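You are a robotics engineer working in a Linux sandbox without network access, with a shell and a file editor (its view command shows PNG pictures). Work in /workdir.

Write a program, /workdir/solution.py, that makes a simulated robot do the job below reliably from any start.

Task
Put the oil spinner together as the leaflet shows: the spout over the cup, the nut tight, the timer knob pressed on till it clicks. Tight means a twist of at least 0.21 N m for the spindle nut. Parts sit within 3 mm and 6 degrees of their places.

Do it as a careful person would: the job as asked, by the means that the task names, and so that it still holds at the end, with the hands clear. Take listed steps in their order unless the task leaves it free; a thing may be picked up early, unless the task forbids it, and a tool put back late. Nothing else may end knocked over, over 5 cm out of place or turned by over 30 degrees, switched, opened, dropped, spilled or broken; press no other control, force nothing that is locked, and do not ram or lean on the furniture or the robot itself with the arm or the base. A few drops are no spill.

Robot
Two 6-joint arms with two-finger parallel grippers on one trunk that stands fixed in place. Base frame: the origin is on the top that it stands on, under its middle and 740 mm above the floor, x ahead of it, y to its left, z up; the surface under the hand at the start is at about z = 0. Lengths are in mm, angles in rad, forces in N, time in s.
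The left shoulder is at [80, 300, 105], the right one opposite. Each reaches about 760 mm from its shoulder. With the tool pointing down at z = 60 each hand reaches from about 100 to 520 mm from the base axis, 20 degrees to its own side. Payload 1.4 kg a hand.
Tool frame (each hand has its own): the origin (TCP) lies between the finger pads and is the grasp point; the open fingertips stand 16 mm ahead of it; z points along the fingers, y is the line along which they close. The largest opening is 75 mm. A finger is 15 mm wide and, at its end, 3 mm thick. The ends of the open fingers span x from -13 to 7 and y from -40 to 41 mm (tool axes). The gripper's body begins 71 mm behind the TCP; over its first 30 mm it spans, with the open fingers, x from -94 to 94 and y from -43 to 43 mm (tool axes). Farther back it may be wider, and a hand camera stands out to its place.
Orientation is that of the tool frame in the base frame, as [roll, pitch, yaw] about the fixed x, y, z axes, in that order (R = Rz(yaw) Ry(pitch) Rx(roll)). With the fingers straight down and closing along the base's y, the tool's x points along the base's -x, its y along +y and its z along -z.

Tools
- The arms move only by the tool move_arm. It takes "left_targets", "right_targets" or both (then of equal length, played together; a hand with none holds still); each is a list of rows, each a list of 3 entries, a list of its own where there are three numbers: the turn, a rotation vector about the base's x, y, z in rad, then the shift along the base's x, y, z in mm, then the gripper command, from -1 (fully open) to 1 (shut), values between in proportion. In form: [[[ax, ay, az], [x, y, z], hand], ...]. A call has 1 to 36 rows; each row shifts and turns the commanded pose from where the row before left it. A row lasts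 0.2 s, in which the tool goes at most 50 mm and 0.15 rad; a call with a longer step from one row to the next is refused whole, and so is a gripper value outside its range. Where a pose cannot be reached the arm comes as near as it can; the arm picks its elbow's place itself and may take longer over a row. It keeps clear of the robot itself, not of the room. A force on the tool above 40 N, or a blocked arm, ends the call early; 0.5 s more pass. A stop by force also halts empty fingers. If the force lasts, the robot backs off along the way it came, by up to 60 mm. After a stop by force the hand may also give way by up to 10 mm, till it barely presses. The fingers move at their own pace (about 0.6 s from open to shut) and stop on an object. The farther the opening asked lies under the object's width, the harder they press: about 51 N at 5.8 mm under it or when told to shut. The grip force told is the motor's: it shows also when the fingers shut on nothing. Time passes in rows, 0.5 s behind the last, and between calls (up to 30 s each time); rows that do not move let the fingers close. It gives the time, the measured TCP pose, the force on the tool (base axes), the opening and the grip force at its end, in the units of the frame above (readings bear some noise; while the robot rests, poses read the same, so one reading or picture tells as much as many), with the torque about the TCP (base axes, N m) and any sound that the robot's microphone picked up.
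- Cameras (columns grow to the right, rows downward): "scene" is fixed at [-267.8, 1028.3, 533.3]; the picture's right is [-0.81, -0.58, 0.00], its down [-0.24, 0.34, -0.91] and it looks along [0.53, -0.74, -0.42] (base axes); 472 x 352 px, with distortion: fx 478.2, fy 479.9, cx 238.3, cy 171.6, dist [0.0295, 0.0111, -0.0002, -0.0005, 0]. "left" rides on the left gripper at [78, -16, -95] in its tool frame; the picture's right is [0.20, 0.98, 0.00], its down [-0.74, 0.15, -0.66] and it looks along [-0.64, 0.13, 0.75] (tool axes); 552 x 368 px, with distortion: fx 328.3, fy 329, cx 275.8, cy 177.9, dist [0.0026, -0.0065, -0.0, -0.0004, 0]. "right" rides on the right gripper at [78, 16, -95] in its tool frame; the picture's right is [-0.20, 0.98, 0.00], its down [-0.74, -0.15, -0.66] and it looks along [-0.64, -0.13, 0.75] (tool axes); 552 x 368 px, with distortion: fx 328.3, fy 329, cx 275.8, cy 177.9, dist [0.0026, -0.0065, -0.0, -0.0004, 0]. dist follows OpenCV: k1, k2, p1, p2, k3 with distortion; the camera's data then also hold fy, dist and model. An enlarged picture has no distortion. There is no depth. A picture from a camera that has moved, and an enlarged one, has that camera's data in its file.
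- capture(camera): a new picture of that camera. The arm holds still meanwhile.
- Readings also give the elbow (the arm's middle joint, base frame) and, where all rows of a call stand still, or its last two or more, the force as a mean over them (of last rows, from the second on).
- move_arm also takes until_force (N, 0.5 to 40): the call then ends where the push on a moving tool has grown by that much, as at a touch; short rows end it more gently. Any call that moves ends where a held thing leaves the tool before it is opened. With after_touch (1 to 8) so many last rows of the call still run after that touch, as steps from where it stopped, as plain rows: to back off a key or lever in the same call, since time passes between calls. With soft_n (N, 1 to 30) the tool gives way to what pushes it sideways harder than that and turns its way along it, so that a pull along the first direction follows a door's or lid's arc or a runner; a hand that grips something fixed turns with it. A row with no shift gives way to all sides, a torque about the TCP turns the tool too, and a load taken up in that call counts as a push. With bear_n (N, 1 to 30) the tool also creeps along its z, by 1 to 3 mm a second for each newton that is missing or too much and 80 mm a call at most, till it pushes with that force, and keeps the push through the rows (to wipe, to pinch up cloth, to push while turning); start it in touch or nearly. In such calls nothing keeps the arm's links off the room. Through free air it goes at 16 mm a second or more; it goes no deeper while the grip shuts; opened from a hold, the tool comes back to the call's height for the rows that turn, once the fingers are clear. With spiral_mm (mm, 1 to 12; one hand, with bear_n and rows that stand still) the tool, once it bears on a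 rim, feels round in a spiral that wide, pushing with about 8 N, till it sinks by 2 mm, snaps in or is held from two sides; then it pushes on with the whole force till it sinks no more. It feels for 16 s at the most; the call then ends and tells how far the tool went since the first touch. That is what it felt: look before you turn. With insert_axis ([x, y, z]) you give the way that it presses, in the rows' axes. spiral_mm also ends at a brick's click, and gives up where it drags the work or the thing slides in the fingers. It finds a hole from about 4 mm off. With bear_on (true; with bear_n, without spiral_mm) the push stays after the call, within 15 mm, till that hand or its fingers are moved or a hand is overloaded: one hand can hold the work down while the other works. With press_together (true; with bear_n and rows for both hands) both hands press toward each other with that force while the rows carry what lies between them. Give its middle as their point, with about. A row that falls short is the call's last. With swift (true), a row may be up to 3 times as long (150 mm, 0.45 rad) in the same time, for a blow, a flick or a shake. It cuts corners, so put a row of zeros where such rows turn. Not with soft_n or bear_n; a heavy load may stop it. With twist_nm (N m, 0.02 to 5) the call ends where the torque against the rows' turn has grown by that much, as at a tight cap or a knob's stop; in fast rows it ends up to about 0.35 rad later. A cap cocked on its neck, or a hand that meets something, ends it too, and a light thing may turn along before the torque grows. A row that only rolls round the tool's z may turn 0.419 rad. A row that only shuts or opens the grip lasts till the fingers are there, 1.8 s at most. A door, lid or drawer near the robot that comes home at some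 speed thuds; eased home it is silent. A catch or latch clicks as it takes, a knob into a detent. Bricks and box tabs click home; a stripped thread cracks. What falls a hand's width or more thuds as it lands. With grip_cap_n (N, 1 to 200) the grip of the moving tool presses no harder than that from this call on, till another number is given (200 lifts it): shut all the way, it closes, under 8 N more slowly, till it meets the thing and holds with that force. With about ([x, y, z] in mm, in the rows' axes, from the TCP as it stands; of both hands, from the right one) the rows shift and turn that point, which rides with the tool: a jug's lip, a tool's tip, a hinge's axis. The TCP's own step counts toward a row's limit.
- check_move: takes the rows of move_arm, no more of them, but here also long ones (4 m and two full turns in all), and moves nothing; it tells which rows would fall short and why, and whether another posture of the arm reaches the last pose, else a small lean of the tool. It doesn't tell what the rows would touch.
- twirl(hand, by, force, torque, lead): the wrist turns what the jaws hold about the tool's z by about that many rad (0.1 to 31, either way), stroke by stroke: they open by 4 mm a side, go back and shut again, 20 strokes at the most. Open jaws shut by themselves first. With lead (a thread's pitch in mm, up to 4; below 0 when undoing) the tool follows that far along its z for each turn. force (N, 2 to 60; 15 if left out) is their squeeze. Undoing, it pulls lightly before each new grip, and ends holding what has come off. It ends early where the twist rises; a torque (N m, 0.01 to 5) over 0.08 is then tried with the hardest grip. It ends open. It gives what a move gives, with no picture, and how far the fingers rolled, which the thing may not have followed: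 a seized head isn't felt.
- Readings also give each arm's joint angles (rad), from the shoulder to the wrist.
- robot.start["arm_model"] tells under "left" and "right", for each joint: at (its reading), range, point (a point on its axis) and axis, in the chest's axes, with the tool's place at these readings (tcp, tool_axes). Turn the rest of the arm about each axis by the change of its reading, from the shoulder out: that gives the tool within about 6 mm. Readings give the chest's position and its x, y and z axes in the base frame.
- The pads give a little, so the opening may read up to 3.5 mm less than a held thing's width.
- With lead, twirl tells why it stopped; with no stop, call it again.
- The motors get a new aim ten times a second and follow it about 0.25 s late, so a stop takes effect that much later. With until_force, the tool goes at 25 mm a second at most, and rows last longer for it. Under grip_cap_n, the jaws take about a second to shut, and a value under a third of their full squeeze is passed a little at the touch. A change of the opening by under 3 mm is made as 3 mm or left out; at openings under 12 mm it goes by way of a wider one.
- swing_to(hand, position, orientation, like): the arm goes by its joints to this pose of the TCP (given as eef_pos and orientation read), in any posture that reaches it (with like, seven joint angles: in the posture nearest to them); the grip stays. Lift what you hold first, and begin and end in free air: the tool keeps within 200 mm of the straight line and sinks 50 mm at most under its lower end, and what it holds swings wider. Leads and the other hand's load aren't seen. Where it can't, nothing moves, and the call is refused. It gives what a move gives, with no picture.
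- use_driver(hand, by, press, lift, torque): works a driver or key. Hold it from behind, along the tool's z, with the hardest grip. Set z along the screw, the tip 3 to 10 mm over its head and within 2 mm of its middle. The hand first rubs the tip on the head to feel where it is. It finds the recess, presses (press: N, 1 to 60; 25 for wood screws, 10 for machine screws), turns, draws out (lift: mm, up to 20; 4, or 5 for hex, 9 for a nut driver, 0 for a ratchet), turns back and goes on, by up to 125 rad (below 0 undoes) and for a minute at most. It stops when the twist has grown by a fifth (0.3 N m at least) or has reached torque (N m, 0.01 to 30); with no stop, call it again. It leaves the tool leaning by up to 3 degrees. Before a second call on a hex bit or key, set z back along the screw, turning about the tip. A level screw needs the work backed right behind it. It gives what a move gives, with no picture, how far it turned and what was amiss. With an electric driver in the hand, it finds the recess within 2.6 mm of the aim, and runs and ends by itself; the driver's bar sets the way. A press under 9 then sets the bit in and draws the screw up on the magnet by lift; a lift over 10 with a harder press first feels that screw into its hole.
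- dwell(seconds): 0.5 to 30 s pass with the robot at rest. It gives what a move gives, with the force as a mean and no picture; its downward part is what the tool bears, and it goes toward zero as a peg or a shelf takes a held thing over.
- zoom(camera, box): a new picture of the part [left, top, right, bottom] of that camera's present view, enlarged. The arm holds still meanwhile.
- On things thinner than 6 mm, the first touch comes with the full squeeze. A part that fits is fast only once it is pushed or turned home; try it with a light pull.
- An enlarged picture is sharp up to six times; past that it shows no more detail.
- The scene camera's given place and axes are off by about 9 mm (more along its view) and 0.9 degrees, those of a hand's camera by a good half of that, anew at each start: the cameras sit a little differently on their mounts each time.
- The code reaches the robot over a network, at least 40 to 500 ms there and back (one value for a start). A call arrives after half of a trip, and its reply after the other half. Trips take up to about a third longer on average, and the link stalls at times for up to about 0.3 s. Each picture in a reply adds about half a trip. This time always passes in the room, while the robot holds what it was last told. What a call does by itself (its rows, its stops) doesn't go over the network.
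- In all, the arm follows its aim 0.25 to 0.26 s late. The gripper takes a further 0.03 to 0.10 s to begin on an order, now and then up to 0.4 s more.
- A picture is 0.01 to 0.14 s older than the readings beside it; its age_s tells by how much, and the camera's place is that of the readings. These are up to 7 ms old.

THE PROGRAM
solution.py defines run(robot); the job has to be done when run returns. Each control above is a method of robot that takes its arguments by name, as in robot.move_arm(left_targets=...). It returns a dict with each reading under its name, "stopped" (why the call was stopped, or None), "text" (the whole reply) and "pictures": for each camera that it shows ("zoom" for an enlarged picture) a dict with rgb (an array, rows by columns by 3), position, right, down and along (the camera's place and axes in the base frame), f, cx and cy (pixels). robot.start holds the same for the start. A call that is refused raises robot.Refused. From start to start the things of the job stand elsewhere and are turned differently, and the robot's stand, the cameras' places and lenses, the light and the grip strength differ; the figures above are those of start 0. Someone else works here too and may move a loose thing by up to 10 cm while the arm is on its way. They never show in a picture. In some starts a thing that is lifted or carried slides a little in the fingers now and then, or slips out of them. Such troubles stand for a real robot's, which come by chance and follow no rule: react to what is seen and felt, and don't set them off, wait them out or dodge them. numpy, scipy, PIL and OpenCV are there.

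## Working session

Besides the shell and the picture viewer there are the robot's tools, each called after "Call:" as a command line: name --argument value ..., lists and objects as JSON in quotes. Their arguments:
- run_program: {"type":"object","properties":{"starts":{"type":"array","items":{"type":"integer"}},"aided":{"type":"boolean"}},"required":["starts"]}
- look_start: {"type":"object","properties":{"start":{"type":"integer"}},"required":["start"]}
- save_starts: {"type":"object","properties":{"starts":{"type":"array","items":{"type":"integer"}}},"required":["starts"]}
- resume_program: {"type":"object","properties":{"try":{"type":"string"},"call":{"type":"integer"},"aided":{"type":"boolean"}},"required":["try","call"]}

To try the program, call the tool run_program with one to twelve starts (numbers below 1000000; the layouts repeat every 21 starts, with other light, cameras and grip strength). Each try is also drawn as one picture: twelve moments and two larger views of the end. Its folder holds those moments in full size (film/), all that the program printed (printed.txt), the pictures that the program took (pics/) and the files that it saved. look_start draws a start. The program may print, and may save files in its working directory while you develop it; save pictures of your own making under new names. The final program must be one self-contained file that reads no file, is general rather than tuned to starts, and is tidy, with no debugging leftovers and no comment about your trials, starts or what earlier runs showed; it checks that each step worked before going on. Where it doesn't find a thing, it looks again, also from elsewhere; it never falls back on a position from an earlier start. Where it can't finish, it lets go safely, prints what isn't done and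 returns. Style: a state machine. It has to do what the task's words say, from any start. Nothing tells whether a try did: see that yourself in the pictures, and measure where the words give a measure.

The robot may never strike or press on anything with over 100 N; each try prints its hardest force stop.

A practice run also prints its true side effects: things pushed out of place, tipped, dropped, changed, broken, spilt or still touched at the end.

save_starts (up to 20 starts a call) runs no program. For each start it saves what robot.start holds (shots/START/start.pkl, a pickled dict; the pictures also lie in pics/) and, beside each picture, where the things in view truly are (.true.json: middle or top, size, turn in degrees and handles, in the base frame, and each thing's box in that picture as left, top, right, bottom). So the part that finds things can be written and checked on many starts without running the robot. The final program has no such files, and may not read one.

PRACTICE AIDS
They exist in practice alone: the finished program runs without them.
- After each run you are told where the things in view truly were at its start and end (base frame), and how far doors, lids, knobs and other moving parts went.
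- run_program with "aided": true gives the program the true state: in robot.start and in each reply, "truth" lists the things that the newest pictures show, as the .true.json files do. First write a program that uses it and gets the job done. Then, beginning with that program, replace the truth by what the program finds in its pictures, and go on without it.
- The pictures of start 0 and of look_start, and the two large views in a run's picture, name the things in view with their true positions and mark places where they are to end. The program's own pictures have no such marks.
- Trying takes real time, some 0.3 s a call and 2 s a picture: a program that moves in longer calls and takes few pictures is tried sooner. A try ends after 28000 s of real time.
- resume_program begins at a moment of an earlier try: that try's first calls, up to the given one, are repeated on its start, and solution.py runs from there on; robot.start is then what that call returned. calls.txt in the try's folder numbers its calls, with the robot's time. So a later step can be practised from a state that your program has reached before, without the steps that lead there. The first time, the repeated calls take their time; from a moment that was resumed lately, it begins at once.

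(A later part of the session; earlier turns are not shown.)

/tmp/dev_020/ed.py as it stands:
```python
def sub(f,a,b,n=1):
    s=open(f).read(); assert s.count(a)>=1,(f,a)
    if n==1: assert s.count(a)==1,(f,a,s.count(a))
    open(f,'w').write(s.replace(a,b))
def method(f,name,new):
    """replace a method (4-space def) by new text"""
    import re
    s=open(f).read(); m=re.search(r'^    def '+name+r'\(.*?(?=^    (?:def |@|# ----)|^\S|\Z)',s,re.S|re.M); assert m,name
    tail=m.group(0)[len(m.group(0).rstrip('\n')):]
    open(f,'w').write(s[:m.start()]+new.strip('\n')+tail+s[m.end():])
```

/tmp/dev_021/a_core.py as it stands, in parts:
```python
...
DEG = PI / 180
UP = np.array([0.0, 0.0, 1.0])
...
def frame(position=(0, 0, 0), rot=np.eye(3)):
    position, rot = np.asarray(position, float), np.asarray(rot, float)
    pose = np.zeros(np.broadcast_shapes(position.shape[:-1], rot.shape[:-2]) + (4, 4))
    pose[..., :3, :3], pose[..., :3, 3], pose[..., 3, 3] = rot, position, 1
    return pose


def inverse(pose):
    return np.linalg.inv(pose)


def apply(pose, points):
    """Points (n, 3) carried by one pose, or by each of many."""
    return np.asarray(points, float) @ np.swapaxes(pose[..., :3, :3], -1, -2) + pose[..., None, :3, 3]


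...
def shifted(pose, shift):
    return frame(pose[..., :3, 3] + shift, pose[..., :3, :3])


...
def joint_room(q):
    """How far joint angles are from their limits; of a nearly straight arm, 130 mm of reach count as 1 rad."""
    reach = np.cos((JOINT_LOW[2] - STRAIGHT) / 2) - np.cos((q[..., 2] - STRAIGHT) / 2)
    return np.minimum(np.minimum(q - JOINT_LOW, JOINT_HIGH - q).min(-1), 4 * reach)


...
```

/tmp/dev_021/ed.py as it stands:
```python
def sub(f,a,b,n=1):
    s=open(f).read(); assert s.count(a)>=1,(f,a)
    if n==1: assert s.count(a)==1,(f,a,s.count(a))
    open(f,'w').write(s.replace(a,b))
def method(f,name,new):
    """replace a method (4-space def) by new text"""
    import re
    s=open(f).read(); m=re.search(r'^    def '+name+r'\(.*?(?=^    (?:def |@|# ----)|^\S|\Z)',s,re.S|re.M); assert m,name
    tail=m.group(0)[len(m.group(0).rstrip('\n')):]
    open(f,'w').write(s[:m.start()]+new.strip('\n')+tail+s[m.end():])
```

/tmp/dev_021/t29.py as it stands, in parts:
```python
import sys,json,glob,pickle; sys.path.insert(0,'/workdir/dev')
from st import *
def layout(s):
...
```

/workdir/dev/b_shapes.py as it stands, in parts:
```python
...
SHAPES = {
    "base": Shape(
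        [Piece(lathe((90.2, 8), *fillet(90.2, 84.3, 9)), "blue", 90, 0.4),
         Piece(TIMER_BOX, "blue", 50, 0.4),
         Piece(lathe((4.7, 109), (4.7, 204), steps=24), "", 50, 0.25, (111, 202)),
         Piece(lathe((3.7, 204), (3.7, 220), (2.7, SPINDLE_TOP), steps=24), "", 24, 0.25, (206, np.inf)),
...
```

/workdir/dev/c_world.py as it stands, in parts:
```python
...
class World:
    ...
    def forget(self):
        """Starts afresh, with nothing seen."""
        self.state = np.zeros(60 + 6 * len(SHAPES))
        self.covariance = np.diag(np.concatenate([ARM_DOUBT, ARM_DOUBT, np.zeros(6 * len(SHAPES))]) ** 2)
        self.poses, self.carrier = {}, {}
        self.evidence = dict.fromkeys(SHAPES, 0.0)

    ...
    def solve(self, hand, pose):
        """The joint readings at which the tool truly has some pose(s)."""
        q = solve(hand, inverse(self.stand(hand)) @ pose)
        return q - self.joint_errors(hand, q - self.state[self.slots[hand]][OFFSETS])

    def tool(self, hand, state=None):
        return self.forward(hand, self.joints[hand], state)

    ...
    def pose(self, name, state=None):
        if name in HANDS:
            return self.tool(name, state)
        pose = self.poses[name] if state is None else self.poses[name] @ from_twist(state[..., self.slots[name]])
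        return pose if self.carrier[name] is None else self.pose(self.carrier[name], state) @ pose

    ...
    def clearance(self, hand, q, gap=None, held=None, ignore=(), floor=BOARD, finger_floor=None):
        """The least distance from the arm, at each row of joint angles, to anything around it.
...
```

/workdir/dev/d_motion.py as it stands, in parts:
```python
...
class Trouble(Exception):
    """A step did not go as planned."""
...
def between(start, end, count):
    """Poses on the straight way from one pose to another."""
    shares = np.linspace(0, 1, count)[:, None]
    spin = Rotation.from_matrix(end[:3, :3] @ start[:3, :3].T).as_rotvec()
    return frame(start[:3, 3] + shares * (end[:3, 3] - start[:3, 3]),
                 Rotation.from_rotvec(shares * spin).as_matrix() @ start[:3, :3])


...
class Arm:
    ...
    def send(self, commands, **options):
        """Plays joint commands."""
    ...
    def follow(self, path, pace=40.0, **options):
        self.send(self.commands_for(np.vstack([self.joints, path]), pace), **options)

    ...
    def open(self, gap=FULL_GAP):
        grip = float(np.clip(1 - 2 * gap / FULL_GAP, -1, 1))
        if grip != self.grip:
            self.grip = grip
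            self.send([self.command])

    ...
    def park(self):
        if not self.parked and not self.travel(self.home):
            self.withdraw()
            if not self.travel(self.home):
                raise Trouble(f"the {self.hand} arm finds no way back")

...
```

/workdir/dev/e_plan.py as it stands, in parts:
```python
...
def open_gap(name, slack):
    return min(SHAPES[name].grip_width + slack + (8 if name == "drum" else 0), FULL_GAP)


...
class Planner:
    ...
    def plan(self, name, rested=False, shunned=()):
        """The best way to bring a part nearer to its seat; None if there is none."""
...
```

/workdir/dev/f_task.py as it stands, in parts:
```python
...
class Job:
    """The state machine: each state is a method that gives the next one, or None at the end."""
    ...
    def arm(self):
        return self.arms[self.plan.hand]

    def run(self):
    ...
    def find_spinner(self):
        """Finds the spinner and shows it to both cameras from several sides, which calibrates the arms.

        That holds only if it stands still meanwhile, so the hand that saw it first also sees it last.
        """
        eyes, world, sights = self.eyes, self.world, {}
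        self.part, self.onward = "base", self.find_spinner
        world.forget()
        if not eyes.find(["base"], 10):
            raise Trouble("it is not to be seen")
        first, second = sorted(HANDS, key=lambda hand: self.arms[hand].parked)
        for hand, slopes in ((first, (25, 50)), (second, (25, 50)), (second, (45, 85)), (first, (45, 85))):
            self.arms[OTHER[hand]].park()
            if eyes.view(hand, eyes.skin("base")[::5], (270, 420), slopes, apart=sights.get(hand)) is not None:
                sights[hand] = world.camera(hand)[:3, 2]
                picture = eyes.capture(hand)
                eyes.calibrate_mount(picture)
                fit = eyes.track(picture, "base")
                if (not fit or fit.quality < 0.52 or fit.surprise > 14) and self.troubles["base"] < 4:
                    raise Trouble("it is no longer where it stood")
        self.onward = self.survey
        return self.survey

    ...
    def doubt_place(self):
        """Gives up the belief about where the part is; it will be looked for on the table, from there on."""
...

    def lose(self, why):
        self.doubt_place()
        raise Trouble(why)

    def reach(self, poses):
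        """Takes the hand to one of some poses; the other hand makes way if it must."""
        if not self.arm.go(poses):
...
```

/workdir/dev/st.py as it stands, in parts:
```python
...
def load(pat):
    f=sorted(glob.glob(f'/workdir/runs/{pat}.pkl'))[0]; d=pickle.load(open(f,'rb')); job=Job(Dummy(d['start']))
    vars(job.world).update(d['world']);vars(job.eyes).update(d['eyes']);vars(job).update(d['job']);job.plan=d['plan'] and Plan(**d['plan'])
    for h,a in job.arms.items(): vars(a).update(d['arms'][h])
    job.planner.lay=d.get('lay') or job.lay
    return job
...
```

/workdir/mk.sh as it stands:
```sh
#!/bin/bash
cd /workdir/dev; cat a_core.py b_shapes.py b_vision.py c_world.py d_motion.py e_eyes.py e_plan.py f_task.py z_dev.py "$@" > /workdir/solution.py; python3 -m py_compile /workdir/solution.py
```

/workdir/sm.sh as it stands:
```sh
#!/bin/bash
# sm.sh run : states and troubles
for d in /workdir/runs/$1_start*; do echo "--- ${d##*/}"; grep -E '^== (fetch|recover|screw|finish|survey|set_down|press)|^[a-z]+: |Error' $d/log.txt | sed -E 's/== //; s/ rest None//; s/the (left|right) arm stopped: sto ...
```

```bash
cd /workdir; python3 - <<'E'
import pickle,glob
for r in ('020_start3','020_start5','021_start20','020_start2','021_start23'):
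    d=pickle.load(open(sorted(glob.glob(f'runs/{r}/st*.pkl'))[0],'rb'));print(r,[t['centre'] for t in d['start']['truth'] if 'base' in t['name']])
E
cat > dev/x.py <<'E'
LIMIT=2000
TIP={}
_fetch=Job.fetch
def _tip(self):
    r=_fetch(self);name=self.part;w=self.world;arm=self.arm
    if name!=TIP.get('part'): return r
    TIP.clear();held=w.poses[name];pose=w.pose(name);sh=SHAPES[name];opts=[]
    for ang in (65,-65,80,-80):
        for up in range(2,50,4):
            R=Rotation.from_rotvec(arm.tool[:3,1]*ang*DEG).as_matrix();p=frame(pose[:3,3],R@pose[:3,:3]);p=shifted(p,(8+up-apply(p,sh.skin)[:,2].min())*UP)
            t=p@inverse(held);path=arm.solve(np.vstack([between(arm.tool,shifted(t,40*UP),8),between(shifted(t,40*UP),t,4)]))
            if joint_room(path).min()>.03 and w.clearance(arm.hand,path[1:],gap=open_gap(name,10)).min()>5: opts.append((up,ang,path));break
    if not opts: print('TIP impossible');return r
    up,ang,path=min(opts,key=lambda o:o[0]);print('TIP',up,ang);arm.follow(path[1:],20);arm.open(open_gap(name,10));arm.send([arm.command]*3)
    self.lose('tipped on purpose')
Job.fetch=_tip
def MAIN(job):
    c=[t['centre'] for t in SPY.start.get('truth',[]) if 'base' in t['name']]
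    for (x,y),n in TIPS.items():
        if c and abs(c[0][0]-x)<3 and abs(c[0][1]-y)<3: TIP['part']=n
    job.run()
E
```

```text
020_start3 [[291.0, -102.0, 111.0]]
020_start5 [[355.0, 68.0, 111.0]]
021_start20 [[251.0, -125.0, 111.0]]
020_start2 [[291.0, 181.0, 111.0]]
021_start23 [[291.0, 181.0, 111.0]]
```

```bash
cd /workdir; echo "TIPS={(291,-102):'nut',(355,68):'knob',(251,-125):'cup'}" >> dev/x.py; cat > dev/p7.py <<'E'
import sys; sys.path.insert(0,'/workdir/dev')
from ed import *
sub('f_task.py','''        world.forget()
''','''        if world.poses:
            for arm in self.arms.values():
                arm.park()
            world.forget()
''')
E
cd dev; python3 p7.py; cd ..; ./mk.sh x.py; python3 dev/lint.py; sed -n '/def find_spinner/,/def choose/p' dev/f_task.py; sed -n '/def recover/,/def finish/p' dev/f_task.py; grep -n "def park" -A8 dev/d_motion.py; OMP_NUM_THREADS=1 python3 -c "
import sys; sys.path.insert(0,'dev')
from t29 import *
j=layout(0);print(j.planner.plan('cup').hand)"
```

```text
unused ['os']
    def find_spinner(self):
        """Finds the spinner and shows it to both cameras from several sides, which calibrates the arms.

        That holds only if it stands still meanwhile, so the hand that saw it first also sees it last.
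        """
        eyes, world, sights = self.eyes, self.world, {}
        self.part, self.onward = "base", self.find_spinner
        if world.poses:
            for arm in self.arms.values():
                arm.park()
            world.forget()
        if not eyes.find(["base"], 10):
            raise Trouble("it is not to be seen")
        first, second = sorted(HANDS, key=lambda hand: self.arms[hand].parked)
        for hand, slopes in ((first, (25, 50)), (second, (25, 50)), (second, (45, 85)), (first, (45, 85))):
            self.arms[OTHER[hand]].park()
            if eyes.view(hand, eyes.skin("base")[::5], (270, 420), slopes, apart=sights.get(hand)) is not None:
                sights[hand] = world.camera(hand)[:3, 2]
                picture = eyes.capture(hand)
                eyes.calibrate_mount(picture)
                fit = eyes.track(picture, "base")
                if (not fit or fit.quality < 0.52 or fit.surprise > 14) and self.troubles["base"] < 4:
                    raise Trouble("it is no longer where it stood")
        self.onward = self.survey
        return self.survey

    def survey(self):
        self.eyes.find(self.to_do, 20)
        self.onward = self.choose
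        return self.choose

    def choose(self):
    def recover(self):
        """After a trouble: tries again with a part that is still in the fingers, else frees the hands."""
        name, world = self.part, self.world
        for arm in self.arms.values():
            arm.touching = False
        if world.carrier.get(name) in HANDS:
            if not self.in_fingers():
                self.doubt_place()
            elif not self.lifted:
                self.release("base" if self.over_seat() else None, 16)
            else:
                if self.troubles[name] % 3 == 0:
                    self.plan.rest = self.planner.lay[name]
                self.lift()
                return self.carry if self.plan.rest is None else self.set_down
        for arm in self.arms.values():
            arm.open(min(arm.gap + 20, FULL_GAP))
            arm.withdraw()
        if name != "base" and name in world.poses and self.over_seat() and not self.checked:
            return self.check
        if name == ORDER[0] and self.troubles[name] % 3 == 0:
            return self.find_spinner
        return self.onward

    def finish(self):
333:    def parked(self):
334-        return abs(self.home - self.joints).max() < 0.1
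335-
336:    def park(self):
337-        if not self.parked and not self.travel(self.home):
338-            self.withdraw()
339-            if not self.travel(self.home):
340-                raise Trouble(f"the {self.hand} arm finds no way back")
341-
342-    def clear_away(self):
343-        self.open(min(self.gap + 20, FULL_GAP))
344-        self.withdraw()
left
```

```bash
cd /workdir; cat > dev/p8.py <<'E'
import sys; sys.path.insert(0,'/workdir/dev')
from ed import *
sub('f_task.py','''    def lose(self, why):
        self.doubt_place()
        raise Trouble(why)
''','''    def lose(self, why):
        """Ends a state for want of the part. One that was left on the spinner gets a second look there."""
        if self.world.carrier[self.part] != "base" or self.troubles[self.part] % 2:
            self.doubt_place()
        raise Trouble(why)
''')
E
cd dev; python3 p8.py; cd ..; ./mk.sh x.py; python3 dev/lint.py; cp -r dev /tmp/dev_022
```

```text
unused ['os']
```

Call:
run_program --starts '[42,43,52,34,36,39,40,24,26,29,35,41]' --aided true

```text
start 42: the program ran to its end; ended at 1116 s after 554 calls; force stops 0; side effects: none; picture: runs/022_start42/film.png
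truly, at the start (base frame, mm): spinner motor base middle [305.0, 169.0, 111.0], turned 4.0 degrees; steel drum middle [441.0, 545.0, 72.0], turned 77.0 degrees; perforated basket middle [278.0, -90.0, 43.0], turned -90.0 degrees; rubber seal middle [236.0, 507.0, 14.0], turned -103.0 degrees; brass hub middle [166.0, 448.0, 12.0], turned -12.0 degrees; oil cup middle [283.0, 607.0, 36.0], turned 72.0 degrees; clear lid middle [518.0, -175.0, 38.0], turned 60.0 degrees; spindle nut middle [110.0, -65.0, 12.0], turned 103.0 degrees; timer knob middle [82.0, 470.0, 11.0], turned 141.0 degrees; basket board middle [370.0, -140.0, 4.0], turned -90.0 degrees; drum board middle [358.0, 507.0, 4.0], turned -90.0 degrees; leaflet middle [645.0, 180.0, 133.0], turned -90.0 degrees
truly, at the end (base frame, mm): spinner motor base middle [305.0, 169.0, 111.0], turned 4.0 degrees; steel drum middle [292.0, 168.0, 149.0], turned 3.0 degrees; perforated basket middle [312.0, 170.0, 172.0], turned -75.0 degrees; oil cup middle [183.0, 160.0, 36.0], turned -24.0 degrees; clear lid middle [311.0, 168.0, 235.0], turned 103.0 degrees; spindle nut middle [311.0, 170.0, 219.0], turned -133.0 degrees; timer knob middle [429.0, 178.0, 71.0], turned 76.0 degrees
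real 1644s (robot 1448) cpu 95 calls 554 pics 180 rss 312
left to do [] {'cup': 1}

start 43: the program ran to its end; ended at 1193 s after 650 calls; force stops 0; side effects: none; picture: runs/022_start43/film.png
truly, at the start (base frame, mm): spinner motor base middle [342.0, 192.0, 111.0], turned -93.0 degrees; steel drum middle [441.0, 537.0, 72.0], turned -88.0 degrees; perforated basket middle [145.0, -80.0, 43.0], turned -82.0 degrees; rubber seal middle [227.0, 411.0, 14.0], turned -3.0 degrees; brass hub middle [52.0, 568.0, 8.0], turned 12.0 degrees; oil cup middle [244.0, 618.0, 36.0], turned 123.0 degrees; clear lid middle [483.0, -229.0, 36.0], turned -136.0 degrees; timer knob middle [62.0, 455.0, 11.0], turned -1.0 degrees; basket board middle [320.0, -140.0, 4.0], turned -90.0 degrees; leaflet middle [595.0, 180.0, 133.0], turned -90.0 degrees; drum board middle [371.0, 545.0, 4.0], turned -88.0 degrees
truly, at the end (base frame, mm): spinner motor base middle [342.0, 192.0, 111.0], turned -93.0 degrees; steel drum middle [342.0, 204.0, 149.0], turned -93.0 degrees; perforated basket middle [342.0, 186.0, 172.0], turned 9.0 degrees; oil cup middle [348.0, 314.0, 36.0], turned 157.0 degrees; clear lid middle [342.0, 186.0, 235.0], turned -65.0 degrees; spindle nut middle [342.0, 186.0, 219.0], turned -56.0 degrees; timer knob middle [336.0, 68.0, 71.0], turned 91.0 degrees
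real 1825s (robot 1509) cpu 171 calls 650 pics 225 rss 312
left to do [] {'knob': 2}

start 52: the program ran to its end; ended at 1100 s after 586 calls; force stops 0; side effects: none; picture: runs/022_start52/film.png
truly, at the start (base frame, mm): spinner motor base middle [292.0, -139.0, 111.0], turned 13.0 degrees; steel drum middle [461.0, 244.0, 72.0], turned -4.0 degrees; perforated basket middle [198.0, -574.0, 42.0], turned -142.0 degrees; rubber seal middle [73.0, 156.0, 6.0], turned -101.0 degrees; brass hub middle [295.0, 190.0, 16.0], turned -90.0 degrees; oil cup middle [207.0, 322.0, 36.0], turned 149.0 degrees; clear lid middle [438.0, -480.0, 38.0], turned 20.0 degrees; spindle nut middle [163.0, -411.0, 12.0], turned 177.0 degrees; timer knob middle [308.0, 128.0, 19.0], turned 111.0 degrees; drum board middle [370.0, 200.0, 4.0], turned -90.0 degrees; basket board middle [370.0, -440.0, 4.0], turned -90.0 degrees; orange t-shirt middle [206.0, 468.0, 34.0], its own corners (two of the hem, then the upper outer ends) [[250.0, 454.0, 1.0], [194.0, 451.0, 2.0], [102.0, 446.0, 1.0], [254.0, 519.0, 1.0]], the middle of its top edge [169.0, 472.0, 55.0], 19% lying open; leaflet middle [645.0, -120.0, 133.0], turned -90.0 degrees; folded blue t-shirt middle [600.0, 505.0, 31.0], turned -89.0 degrees; folded blue t-shirt middle [610.0, 509.0, 10.0], turned -91.0 degrees
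truly, at the end (base frame, mm): spinner motor base middle [345.0, -94.0, 111.0], turned 13.0 degrees; steel drum middle [332.0, -97.0, 149.0], turned 13.0 degrees; perforated basket middle [351.0, -92.0, 172.0], turned -38.0 degrees; brass hub middle [351.0, -92.0, 129.0], turned -124.0 degrees; oil cup middle [226.0, -121.0, 36.0], turned -81.0 degrees; clear lid middle [352.0, -91.0, 235.0], turned 91.0 degrees; spindle nut middle [351.0, -92.0, 219.0], turned -18.0 degrees; timer knob middle [466.0, -66.0, 71.0], turned 139.0 degrees; orange t-shirt middle [206.0, 468.0, 34.0], its own corners (two of the hem, then the upper outer ends) [[250.0, 454.0, 1.0], [194.0, 451.0, 2.0], [102.0, 446.0, 1.0], [254.0, 519.0, 1.0]], the middle of its top edge [169.0, 472.0, 55.0], 19% lying open; drum board middle [370.0, 200.0, 4.0], turned -90.0 degrees
real 1623s (robot 1386) cpu 117 calls 586 pics 190 rss 296
left to do [] {'base': 1, 'seal': 1}

start 34: the program ran to its end; ended at 1349 s after 613 calls; force stops 0; side effects: none; picture: runs/022_start34/film.png
truly, at the start (base frame, mm): spinner motor base middle [357.0, -27.0, 111.0], turned -86.0 degrees; steel drum middle [429.0, 349.0, 72.0], turned 92.0 degrees; perforated basket middle [236.0, -336.0, 43.0], turned -82.0 degrees; rubber seal middle [233.0, 195.0, 14.0], turned -124.0 degrees; brass hub middle [126.0, 200.0, 8.0], turned 71.0 degrees; clear lid middle [486.0, -426.0, 37.0], turned -32.0 degrees; spindle nut middle [200.0, -459.0, 20.0], turned -117.0 degrees; timer knob middle [281.0, 357.0, 19.0], turned 114.0 degrees; drum board middle [362.0, 306.0, 4.0], turned -89.0 degrees; basket board middle [335.0, -372.0, 4.0], turned -82.0 degrees; orange t-shirt middle [206.0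, 568.0, 34.0], its own corners (two of the hem, then the upper outer ends) [[250.0, 554.0, 1.0], [194.0, 551.0, 2.0], [102.0, 546.0, 1.0], [254.0, 619.0, 1.0]], the middle of its top edge [169.0, 572.0, 55.0], 19% lying open; leaflet middle [645.0, -20.0, 133.0], turned -90.0 degrees; folded blue t-shirt middle [600.0, 605.0, 31.0], turned -89.0 degrees; folded blue t-shirt middle [610.0, 609.0, 10.0], turned -91.0 degrees; bamboo cane middle [455.0, -390.0, -310.0], turned 0.0 degrees; bamboo cane middle [455.0, -424.0, -310.0], turned 0.0 degrees
truly, at the end (base frame, mm): spinner motor base middle [357.0, -27.0, 111.0], turned -86.0 degrees; steel drum middle [356.0, -14.0, 149.0], turned -86.0 degrees; perforated basket middle [358.0, -33.0, 172.0], turned 20.0 degrees; oil cup middle [348.0, 95.0, 36.0], turned 180.0 degrees; clear lid middle [358.0, -32.0, 235.0], turned 28.0 degrees; spindle nut middle [357.0, -33.0, 219.0], turned 55.0 degrees; timer knob middle [366.0, -151.0, 71.0], turned 12.0 degrees; basket board middle [335.0, -372.0, 4.0], turned -82.0 degrees; orange t-shirt middle [206.0, 568.0, 34.0], its own corners (two of the hem, then the upper outer ends) [[250.0, 554.0, 1.0], [194.0, 551.0, 2.0], [102.0, 546.0, 1.0], [254.0, 619.0, 1.0]], the middle of its top edge [169.0, 572.0, 55.0], 19% lying open; drum board middle [362.0, 306.0, 4.0], turned -89.0 degrees
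real 1908s (robot 1427) cpu 272 calls 613 pics 187 rss 292
left to do [] {'knob': 2}

start 36: the program ran to its end; ended at 984 s after 498 calls; force stops 0; side effects: none; picture: runs/022_start36/film.png
truly, at the start (base frame, mm): spinner motor base middle [322.0, 124.0, 111.0], turned 0.0 degrees; steel drum middle [484.0, 403.0, 72.0], turned 175.0 degrees; perforated basket middle [205.0, -183.0, 43.0], turned 171.0 degrees; rubber seal middle [309.0, 280.0, 14.0], turned 83.0 degrees; brass hub middle [142.0, 451.0, 8.0], turned -151.0 degrees; oil cup middle [322.0, 508.0, 36.0], turned -94.0 degrees; clear lid middle [520.0, -335.0, 38.0], turned -167.0 degrees; spindle nut middle [195.0, -330.0, 20.0], turned 44.0 degrees; timer knob middle [224.0, 375.0, 19.0], turned 52.0 degrees; basket board middle [348.0, -277.0, 4.0], turned -94.0 degrees; orange t-shirt middle [206.0, 668.0, 34.0], its own corners (two of the hem, then the upper outer ends) [[250.0, 654.0, 1.0], [194.0, 651.0, 2.0], [102.0, 646.0, 1.0], [254.0, 719.0, 1.0]], the middle of its top edge [169.0, 672.0, 55.0], 19% lying open; drum board middle [370.0, 400.0, 4.0], turned -90.0 degrees; slatted board middle [190.0, 920.0, 15.0], turned -90.0 degrees; folded blue t-shirt middle [600.0, 705.0, 31.0], turned -89.0 degrees; leaflet middle [645.0, 80.0, 133.0], turned -90.0 degrees
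truly, at the end (base frame, mm): spinner motor base middle [322.0, 124.0, 111.0], turned 0.0 degrees; steel drum middle [309.0, 123.0, 149.0], turned -1.0 degrees; perforated basket middle [328.0, 124.0, 172.0], turned -136.0 degrees; brass hub middle [329.0, 123.0, 129.0], turned 162.0 degrees; clear lid middle [327.0, 123.0, 235.0], turned -115.0 degrees; spindle nut middle [328.0, 124.0, 219.0], turned 151.0 degrees; timer knob middle [446.0, 124.0, 71.0], turned 28.0 degrees; drum board middle [370.0, 400.0, 4.0], turned -90.0 degrees
real 1461s (robot 1249) cpu 98 calls 498 pics 160 rss 309
left to do [] {}

start 39: the program ran to its end; ended at 1414 s after 603 calls; force stops 0; side effects: none; picture: runs/022_start39/film.png
truly, at the start (base frame, mm): spinner motor base middle [337.0, -43.0, 111.0], turned 172.0 degrees; steel drum middle [440.0, 289.0, 72.0], turned -90.0 degrees; perforated basket middle [262.0, -272.0, 43.0], turned -99.0 degrees; rubber seal middle [205.0, 309.0, 14.0], turned -56.0 degrees; brass hub middle [205.0, 167.0, 15.0], turned 168.0 degrees; oil cup middle [241.0, 424.0, 36.0], turned -154.0 degrees; clear lid middle [435.0, -361.0, 38.0], turned -12.0 degrees; spindle nut middle [192.0, -397.0, 20.0], turned 101.0 degrees; timer knob middle [135.0, 205.0, 11.0], turned 141.0 degrees; basket board middle [345.0, -335.0, 4.0], turned -99.0 degrees; drum board middle [370.0, 300.0, 4.0], turned -90.0 degrees; leaflet middle [645.0, -20.0, 133.0], turned -90.0 degrees; orange t-shirt middle [206.0, 568.0, 34.0], its own corners (two of the hem, then the upper outer ends) [[250.0, 554.0, 1.0], [194.0, 551.0, 2.0], [102.0, 546.0, 1.0], [254.0, 619.0, 1.0]], the middle of its top edge [169.0, 572.0, 55.0],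 19% lying open; folded blue t-shirt middle [600.0, 605.0, 31.0], turned -89.0 degrees
truly, at the end (base frame, mm): spinner motor base middle [337.0, -43.0, 111.0], turned 172.0 degrees; steel drum middle [350.0, -45.0, 149.0], turned 173.0 degrees; perforated basket middle [330.0, -42.0, 172.0], turned -35.0 degrees; oil cup middle [458.0, -60.0, 36.0], turned -60.0 degrees; clear lid middle [332.0, -42.0, 235.0], turned 35.0 degrees; spindle nut middle [330.0, -42.0, 219.0], turned -117.0 degrees; timer knob middle [214.0, -26.0, 71.0], turned -19.0 degrees; orange t-shirt middle [206.0, 568.0, 34.0], its own corners (two of the hem, then the upper outer ends) [[250.0, 554.0, 1.0], [194.0, 551.0, 2.0], [102.0, 546.0, 1.0], [254.0, 619.0, 1.0]], the middle of its top edge [169.0, 572.0, 55.0], 19% lying open; drum board middle [370.0, 300.0, 4.0], turned -90.0 degrees; basket board middle [345.0, -335.0, 4.0], turned -99.0 degrees
real 1966s (robot 1655) cpu 165 calls 603 pics 184 rss 290
left to do [] {}

start 40: the program ran to its end; ended at 1067 s after 549 calls; force stops 0; side effects: none; picture: runs/022_start40/film.png
truly, at the start (base frame, mm): spinner motor base middle [338.0, 182.0, 111.0], turned -96.0 degrees; steel drum middle [440.0, 489.0, 72.0], turned -90.0 degrees; perforated basket middle [195.0, -90.0, 43.0], turned -77.0 degrees; rubber seal middle [292.0, 390.0, 14.0], turned -2.0 degrees; brass hub middle [211.0, 500.0, 16.0], turned 127.0 degrees; oil cup middle [235.0, 628.0, 36.0], turned -176.0 degrees; clear lid middle [533.0, -218.0, 36.0], turned -23.0 degrees; spindle nut middle [205.0, -236.0, 20.0], turned -34.0 degrees; timer knob middle [301.0, 460.0, 19.0], turned 96.0 degrees; basket board middle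 [370.0, -140.0, 4.0], turned -90.0 degrees; drum board middle [370.0, 500.0, 4.0], turned -90.0 degrees; leaflet middle [645.0, 180.0, 133.0], turned -90.0 degrees
truly, at the end (base frame, mm): spinner motor base middle [338.0, 182.0, 111.0], turned -96.0 degrees; steel drum middle [335.0, 195.0, 149.0], turned -84.0 degrees; perforated basket middle [338.0, 176.0, 172.0], turned 2.0 degrees; oil cup middle [350.0, 303.0, 36.0], turned 47.0 degrees; clear lid middle [338.0, 177.0, 235.0], turned 31.0 degrees; timer knob middle [326.0, 58.0, 71.0], turned -159.0 degrees
real 1673s (robot 1417) cpu 126 calls 549 pics 193 rss 313
left to do [] {}

start 24: the program ran to its end; ended at 1338 s after 564 calls; force stops 0; side effects: none; picture: runs/022_start24/film.png
truly, at the start (base frame, mm): spinner motor base middle [291.0, -102.0, 111.0], turned 160.0 degrees; steel drum middle [436.0, 196.0, 72.0], turned -83.0 degrees; perforated basket middle [218.0, -547.0, 43.0], turned -172.0 degrees; rubber seal middle [135.0, 212.0, 6.0], turned 142.0 degrees; brass hub middle [240.0, 158.0, 16.0], turned -121.0 degrees; oil cup middle [280.0, 314.0, 36.0], turned -172.0 degrees; clear lid middle [516.0, -547.0, 36.0], turned -179.0 degrees; spindle nut middle [127.0, -366.0, 12.0], turned 17.0 degrees; timer knob middle [89.0, 76.0, 11.0], turned -57.0 degrees; drum board middle [370.0, 200.0, 4.0], turned -90.0 degrees; basket board middle [363.0, -486.0, 4.0], turned -85.0 degrees; leaflet middle [645.0, -120.0, 133.0], turned -90.0 degrees; orange t-shirt middle [206.0, 468.0, 34.0], its own corners (two of the hem, then the upper outer ends) [[250.0, 454.0, 1.0], [194.0, 451.0, 2.0], [102.0, 446.0, 1.0], [254.0, 519.0, 1.0]], the middle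 of its top edge [169.0, 472.0, 55.0], 19% lying open; folded blue t-shirt middle [600.0, 505.0, 31.0], turned -89.0 degrees; folded blue t-shirt middle [610.0, 509.0, 10.0], turned -91.0 degrees
truly, at the end (base frame, mm): spinner motor base middle [291.0, -102.0, 111.0], turned 160.0 degrees; steel drum middle [303.0, -106.0, 149.0], turned 160.0 degrees; perforated basket middle [218.0, -547.0, 43.0], turned -172.0 degrees; rubber seal middle [286.0, -99.0, 115.0], turned -177.0 degrees; oil cup middle [405.0, -145.0, 36.0], turned -53.0 degrees; clear lid middle [516.0, -547.0, 36.0], turned -179.0 degrees; spindle nut middle [127.0, -366.0, 12.0], turned 17.0 degrees; timer knob middle [89.0, 76.0, 11.0], turned -57.0 degrees; orange t-shirt middle [206.0, 468.0, 34.0], its own corners (two of the hem, then the upper outer ends) [[250.0, 454.0, 1.0], [194.0, 451.0, 2.0], [102.0, 446.0, 1.0], [254.0, 519.0, 1.0]], the middle of its top edge [169.0, 472.0, 55.0], 19% lying open
real 1547s (robot 1122) cpu 280 calls 564 pics 216 rss 252
left to do ['seal', 'hub', 'basket', 'nut', 'lid', 'knob'] {'cup': 4, 'seal': 9}

start 26: the program ran to its end; ended at 1379 s after 614 calls; force stops 0; side effects: none; picture: runs/022_start26/film.png
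truly, at the start (base frame, mm): spinner motor base middle [355.0, 68.0, 111.0], turned -10.0 degrees; steel drum middle [430.0, 371.0, 72.0], turned -92.0 degrees; perforated basket middle [238.0, -295.0, 43.0], turned 69.0 degrees; rubber seal middle [288.0, 297.0, 14.0], turned -92.0 degrees; brass hub middle [189.0, 462.0, 15.0], turned 41.0 degrees; oil cup middle [274.0, 473.0, 36.0], turned -92.0 degrees; clear lid middle [486.0, -357.0, 36.0], turned 174.0 degrees; timer knob middle [207.0, 382.0, 19.0], turned -164.0 degrees; basket board middle [370.0, -240.0, 4.0], turned -90.0 degrees; drum board middle [361.0, 385.0, 4.0], turned -92.0 degrees; leaflet middle [645.0, 80.0, 133.0], turned -90.0 degrees; orange t-shirt middle [206.0, 668.0, 34.0], its own corners (two of the hem, then the upper outer ends) [[250.0, 654.0, 1.0], [194.0, 651.0, 2.0], [102.0, 646.0, 1.0], [254.0, 719.0, 1.0]], the middle of its top edge [169.0, 672.0, 55.0], 19% lying open; bamboo cane middle [455.0, -392.0, -310.0], turned 0.0 degrees
truly, at the end (base frame, mm): spinner motor base middle [355.0, 68.0, 111.0], turned -10.0 degrees; steel drum middle [343.0, 69.0, 149.0], turned -10.0 degrees; perforated basket middle [362.0, 67.0, 172.0], turned 85.0 degrees; brass hub middle [362.0, 67.0, 129.0], turned -161.0 degrees; oil cup middle [235.0, 89.0, 36.0], turned -131.0 degrees; clear lid middle [362.0, 67.0, 235.0], turned -125.0 degrees; spindle nut middle [362.0, 67.0, 219.0], turned 124.0 degrees; timer knob middle [478.0, 45.0, 71.0], turned 23.0 degrees; leaflet middle [645.0, 80.0, 133.0], turned -90.0 degrees; basket board middle [370.0, -240.0, 4.0], turned -90.0 degrees; drum board middle [361.0, 385.0, 4.0], turned -92.0 degrees
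           ~~~~~~~~~~~~^^
    nap()
    ~~~^^
       ~~~~~~~~~~~~~^^^^^^^^^^^^^^^^^^^^
  File "solution.py", line 2558, in _alarm
    def _alarm(*a): raise Watchdog()
                    ^^^^^^^^^^^^^^^^
<run_path>.Watchdog
real 2000s (robot 1670) cpu 173 calls 613 pics 203 rss 305
left to do [] {'seal': 1, 'knob': 2}

start 29: the program ran to its end; ended at 1029 s after 563 calls; force stops 0; side effects: none; picture: runs/022_start29/film.png
truly, at the start (base frame, mm): spinner motor base middle [370.0, 180.0, 111.0], turned -90.0 degrees; steel drum middle [437.0, 496.0, 72.0], turned -89.0 degrees; perforated basket middle [195.0, -94.0, 43.0], turned -5.0 degrees; rubber seal middle [213.0, 376.0, 14.0], turned -179.0 degrees; brass hub middle [98.0, 444.0, 8.0], turned 110.0 degrees; oil cup middle [217.0, 600.0, 36.0], turned -136.0 degrees; clear lid middle [489.0, -181.0, 38.0], turned 177.0 degrees; spindle nut middle [193.0, -219.0, 20.0], turned 117.0 degrees; timer knob middle [217.0, 487.0, 19.0], turned 134.0 degrees; basket board middle [325.0, -166.0, 4.0], turned -91.0 degrees; drum board middle [367.0, 506.0, 4.0], turned -89.0 degrees; leaflet middle [645.0, 180.0, 133.0], turned -90.0 degrees
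truly, at the end (base frame, mm): spinner motor base middle [370.0, 181.0, 111.0], turned -90.0 degrees; steel drum middle [370.0, 193.0, 149.0], turned -89.0 degrees; perforated basket middle [370.0, 174.0, 172.0], turned 65.0 degrees; oil cup middle [370.0, 303.0, 36.0], turned 100.0 degrees; clear lid middle [369.0, 175.0, 239.0], turned 166.0 degrees; spindle nut middle [370.0, 174.0, 219.0], turned -178.0 degrees; timer knob middle [370.0, 56.0, 71.0], turned -129.0 degrees; drum board middle [367.0, 506.0, 4.0], turned -89.0 degrees
real 1596s (robot 1354) cpu 127 calls 563 pics 191 rss 302
left to do [] {'seal': 1}

start 35: the program ran to its end; ended at 1000 s after 490 calls; force stops 0; side effects: none; picture: runs/022_start35/film.png
truly, at the start (base frame, mm): spinner motor base middle [337.0, -125.0, 111.0], turned -4.0 degrees; steel drum middle [438.0, 186.0, 72.0], turned -89.0 degrees; perforated basket middle [182.0, -421.0, 42.0], turned -179.0 degrees; rubber seal middle [299.0, 106.0, 14.0], turned -90.0 degrees; brass hub middle [116.0, 142.0, 8.0], turned 125.0 degrees; oil cup middle [231.0, 276.0, 36.0], turned 78.0 degrees; clear lid middle [372.0, -387.0, 38.0], turned 92.0 degrees; spindle nut middle [110.0, -566.0, 12.0], turned -21.0 degrees; timer knob middle [299.0, 172.0, 19.0], turned 150.0 degrees; drum board middle [369.0, 196.0, 4.0], turned -90.0 degrees; basket board middle [370.0, -440.0, 4.0], turned -90.0 degrees; orange t-shirt middle [206.0, 468.0, 34.0], its own corners (two of the hem, then the upper outer ends) [[250.0, 454.0, 1.0], [194.0, 451.0, 2.0], [102.0, 446.0, 1.0], [254.0, 519.0, 1.0]], the middle of its top edge [169.0, 472.0, 55.0], 19% lying open; leaflet middle [645.0, -120.0, 133.0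], turned -90.0 degrees; folded blue t-shirt middle [600.0, 505.0, 31.0], turned -89.0 degrees; folded blue t-shirt middle [610.0, 509.0, 10.0], turned -91.0 degrees; white cloth middle [251.0, 679.0, 48.0], its own corners [[290.0, 675.0, 31.0], [333.0, 755.0, 31.0], [143.0, 695.0, 31.0], [211.0, 590.0, 31.0]], 30% lying open
truly, at the end (base frame, mm): spinner motor base middle [337.0, -125.0, 111.0], turned -4.0 degrees; steel drum middle [324.0, -124.0, 149.0], turned -4.0 degrees; perforated basket middle [344.0, -125.0, 172.0], turned -52.0 degrees; oil cup middle [216.0, -117.0, 36.0], turned 28.0 degrees; clear lid middle [344.0, -126.0, 235.0], turned 125.0 degrees; spindle nut middle [344.0, -125.0, 219.0], turned -151.0 degrees; timer knob middle [461.0, -134.0, 71.0], turned -108.0 degrees; orange t-shirt middle [206.0, 468.0, 34.0], its own corners (two of the hem, then the upper outer ends) [[250.0, 454.0, 1.0], [194.0, 451.0, 2.0], [102.0, 446.0, 1.0], [254.0, 519.0, 1.0]], the middle of its top edge [169.0, 472.0, 55.0], 19% lying open; basket board middle [370.0, -440.0, 4.0], turned -90.0 degrees
real 1465s (robot 1280) cpu 89 calls 490 pics 158 rss 291
left to do [] {}

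start 41: the program ran to its end; ended at 1337 s after 651 calls; force stops 0; side effects: none; picture: runs/022_start41/film.png
truly, at the start (base frame, mm): spinner motor base middle [251.0, -125.0, 111.0], turned -95.0 degrees; steel drum middle [440.0, 189.0, 72.0], turned -90.0 degrees; perforated basket middle [264.0, -411.0, 43.0], turned -100.0 degrees; rubber seal middle [300.0, 110.0, 14.0], turned -90.0 degrees; brass hub middle [111.0, 110.0, 8.0], turned -30.0 degrees; oil cup middle [190.0, 306.0, 34.0], turned -120.0 degrees; clear lid middle [458.0, -545.0, 38.0], turned 63.0 degrees; spindle nut middle [192.0, -529.0, 20.0], turned 152.0 degrees; timer knob middle [260.0, 187.0, 19.0], turned 156.0 degrees; drum board middle [370.0, 200.0, 4.0], turned -90.0 degrees; orange t-shirt middle [206.0, 468.0, 34.0], its own corners (two of the hem, then the upper outer ends) [[250.0, 454.0, 1.0], [194.0, 451.0, 2.0], [102.0, 446.0, 1.0], [254.0, 519.0, 1.0]], the middle of its top edge [169.0, 472.0, 55.0], 19% lying open; basket board middle [345.0, -476.0, 4.0], turned -100.0 degrees; leaflet middle [647.0, -105.0, 133.0], turned -91.0 degrees; folded blue t-shirt middle [600.0, 505.0, 31.0], turned -89.0 degrees; folded blue t-shirt middle [610.0, 509.0, 10.0], turned -91.0 degrees; white cloth middle [251.0, 679.0, 48.0], its own corners [[290.0, 675.0, 31.0], [333.0, 755.0, 31.0], [143.0, 695.0, 31.0], [211.0, 590.0, 31.0]], 30% lying open
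truly, at the end (base frame, mm): spinner motor base middle [251.0, -125.0, 111.0], turned -95.0 degrees; steel drum middle [252.0, -112.0, 149.0], turned -94.0 degrees; perforated basket middle [251.0, -131.0, 172.0], turned 17.0 degrees; clear lid middle [252.0, -130.0, 235.0], turned 136.0 degrees; spindle nut middle [251.0, -131.0, 219.0], turned -140.0 degrees; timer knob middle [241.0, -249.0, 71.0], turned 105.0 degrees; orange t-shirt middle [206.0, 468.0, 34.0], its own corners (two of the hem, then the upper outer ends) [[250.0, 454.0, 1.0], [194.0, 451.0, 2.0], [102.0, 446.0, 1.0], [254.0, 519.0, 1.0]], the middle of its top edge [169.0, 472.0, 55.0], 19% lying open; basket board middle [346.0, -476.0, 4.0], turned -100.0 degrees
real 1827s (robot 1531) cpu 174 calls 651 pics 225 rss 293
left to do [] {'base': 1, 'nut': 1, 'knob': 1}
```

```bash
cd /workdir; ./sm.sh 022 | sed -E 's/ t[0-9]+//g' | cut -c1-1100; grep -h "^TIP" runs/022*/log.txt
```

```text
--- 022_start24
survey base #21 | cup #68 left/25 m20 rest [230.  50.   4.] | set_down cup #79 | cup #96 right/10 m22 | cup: it is no longer where it lay | cup #111 right/10 m22 | cup: it is no longer where it lay | cup: it is no longer where it lay | survey base #145 | cup: the right arm stopped: out of reach | cup #194 right/10 m22 | drum #249 left/50 m16 | seal #296 left/-5 m10 rest [355. 100.   4.] | set_down seal #306 | seal #320 right/30 m11 | seal: it does not sit right | seal: no arm can bring it to its place | seal: it is not to be seen | seal: it is not to be seen | seal: it is not to be seen | seal: it is not to be seen | seal: it is not to be seen | seal: it is not to be seen | seal: it is not to be seen | finish seal #563 | 
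--- 022_start26
survey base #26 | cup #43 left/35 m22 | knob #88 left/25 m8 rest [491.   25.3  60.4] | knob: tipped on purpose | knob: it is no longer where it lay | knob #120 left/60 m6 rest [490.8  25.6  60.5] | set_down knob #131 | drum #160 left/45 m20 rest [431.5 350.9   4.4] | set_down drum #171 | drum #182 left/50 m22 | seal #233 left/25 m11 | seal: it is no longer where it lay | seal #243 left/25 m11 | hub #277 left/25 m10 | basket #312 left/45 m9 | nut #368 left/30 m14 | screw nut #399 | lid #511 right/50 m21 | knob #564 right/-35 m7 | press knob #599 | finish knob #610 | 
--- 022_start29
survey base #19 | cup #43 left/40 m16 | drum #83 left/45 m22 | seal: it is no longer where it lay | seal #138 left/25 m11 | hub #175 left/-10 m11 rest [430. -50.   4.] | set_down hub #185 | hub #202 left/25 m12 | basket #240 left/35 m9 | nut #275 left/30 m14 | screw nut #335 | lid #437 left/55 m21 | knob #478 left/-35 m8 rest [357.4  41.9  60. ] | set_down knob #488 | knob #513 left/-40 m8 | press knob #550 | finish knob #560 | 
--- 022_start34
survey base #22 | cup #48 left/-0 m12 | knob #93 left/30 m9 rest [ 180. -225.    4.] | knob: it is no longer where it lay | knob #110 left/-15 m9 rest [ 205. -200.    4.] | knob: it is no longer where it lay | knob #124 left/-15 m9 rest [ 205. -200.    4.] | set_down knob #138 | drum #151 left/50 m13 rest [429.5 370.9   7.4] | set_down drum #162 | drum #176 left/55 m14 | seal #222 right/30 m11 | hub #259 left/-0 m11 rest [255. 225.   4.] | set_down hub #270 | hub #284 right/30 m12 | basket #316 right/35 m9 | nut #358 right/30 m14 | screw nut #390 | lid #517 right/40 m21 | knob #573 right/-35 m14 | press knob #597 | finish knob #608 | 
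--- 022_start35
survey base #20 | cup #39 left/35 m22 | drum #79 left/50 m13 rest [443.9 167.2   6.7] | set_down drum #91 | drum #104 right/55 m13 | seal #146 right/25 m11 | hub #182 right/30 m12 | basket #218 right/35 m9 | nut #255 right/30 m14 | screw nut #287 | lid #391 right/40 m21 | knob #438 right/-35 m8 | press knob #475 | finish knob #485 | 
--- 022_start36
survey base #19 | cup #44 left/35 m22 | drum #92 left/50 m12 rest [459.4 410.5   6. ] | set_down drum #103 | drum #118 left/45 m22 | seal #159 left/25 m11 | hub #197 left/25 m10 | basket #236 left/35 m9 | nut #268 left/50 m10 | screw nut #297 | lid #400 right/55 m21 | knob #455 left/-30 m10 | press knob #482 | finish knob #494 | 
--- 022_start39
survey base #20 | cup #53 left/25 m17 rest [205.  75.   4.] | set_down cup #63 | cup #78 right/15 m19 | knob #117 left/-0 m11 rest [230.  75.   4.] | set_down knob #127 | drum #144 left/50 m22 | seal #190 left/35 m10 | hub #225 left/35 m12 | basket #257 right/40 m9 | nut #293 right/35 m13 | screw nut #326 | lid #465 right/40 m21 | knob #554 left/-30 m13 | press knob #584 | finish knob #598 | 
--- 022_start40
survey base #17 | cup #35 left/40 m19 | knob #73 left/-10 m8 rest [310.   47.4  59.8] | set_down knob #84 | drum #112 left/45 m22 | seal #167 left/25 m11 | hub #201 left/25 m12 | basket #234 left/35 m9 | nut #265 left/30 m14 | screw nut #293 | lid #393 right/60 m21 | knob #446 left/-40 m8 | press knob #534 | finish knob #545 | 
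--- 022_start41
base: it is not to be seen | survey base #43 | cup #87 left/-15 m19 | knob #122 left/-10 m10 rest [380. -75.   4.] | knob: it is no longer where it lay | drum #139 right/50 m22 | seal #186 right/25 m11 | hub #221 right/30 m12 | basket #259 right/35 m9 | nut #298 right/30 m14 | nut:  the held thing left the tool | nut #323 right/-20 m12 rest [355. -25.   4.] | set_down nut #334 | nut #349 left/40 m13 | screw nut #386 | lid #503 right/40 m21 | knob #563 left/-10 m10 rest [380. -75.   4.] | set_down knob #574 | knob #588 right/-30 m11 | press knob #636 | finish knob #648 | 
--- 022_start42
survey base #17 | cup #66 left/35 m22 | cup: it is no longer where it lay | cup #76 left/35 m22 | drum #121 left/45 m22 | seal #167 left/25 m11 | hub #200 left/40 m7 | basket #234 left/35 m9 | nut #273 left/30 m14 | screw nut #306 | lid #417 right/60 m21 | knob #472 left/-35 m10 | press knob #538 | finish knob #548 | 
--- 022_start43
survey base #17 | cup #37 left/10 m22 | knob #76 left/10 m8 rest [354.1  51.9  59.9] | knob: it is no longer where it lay | knob #92 left/-5 m8 rest [324.1  53.7  59.9] | set_down knob #103 | drum #126 left/50 m22 | seal #176 left/30 m11 | hub #217 left/30 m12 | basket #254 left/35 m9 | nut #288 left/35 m13 | screw nut #318 | lid #435 right/60 m19 | knob #493 left/-40 m8 | knob: it does not go in | press knob #635 | finish knob #645 | 
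--- 022_start52
base: it is no longer where it stood | survey base #34 | cup #75 left/-0 m22 | drum #123 left/55 m14 | seal #169 left/-15 m10 rest [380. 150.   4.] | set_down seal #180 | seal:  the held thing left the tool | seal #191 right/30 m11 | hub #231 right/30 m12 | basket #276 right/35 m9 | nut #320 right/30 m14 | screw nut #351 | lid #468 right/40 m21 | knob #527 left/-35 m10 | press knob #571 | finish knob #582 | 
TIP 6 65
TIP impossible
```

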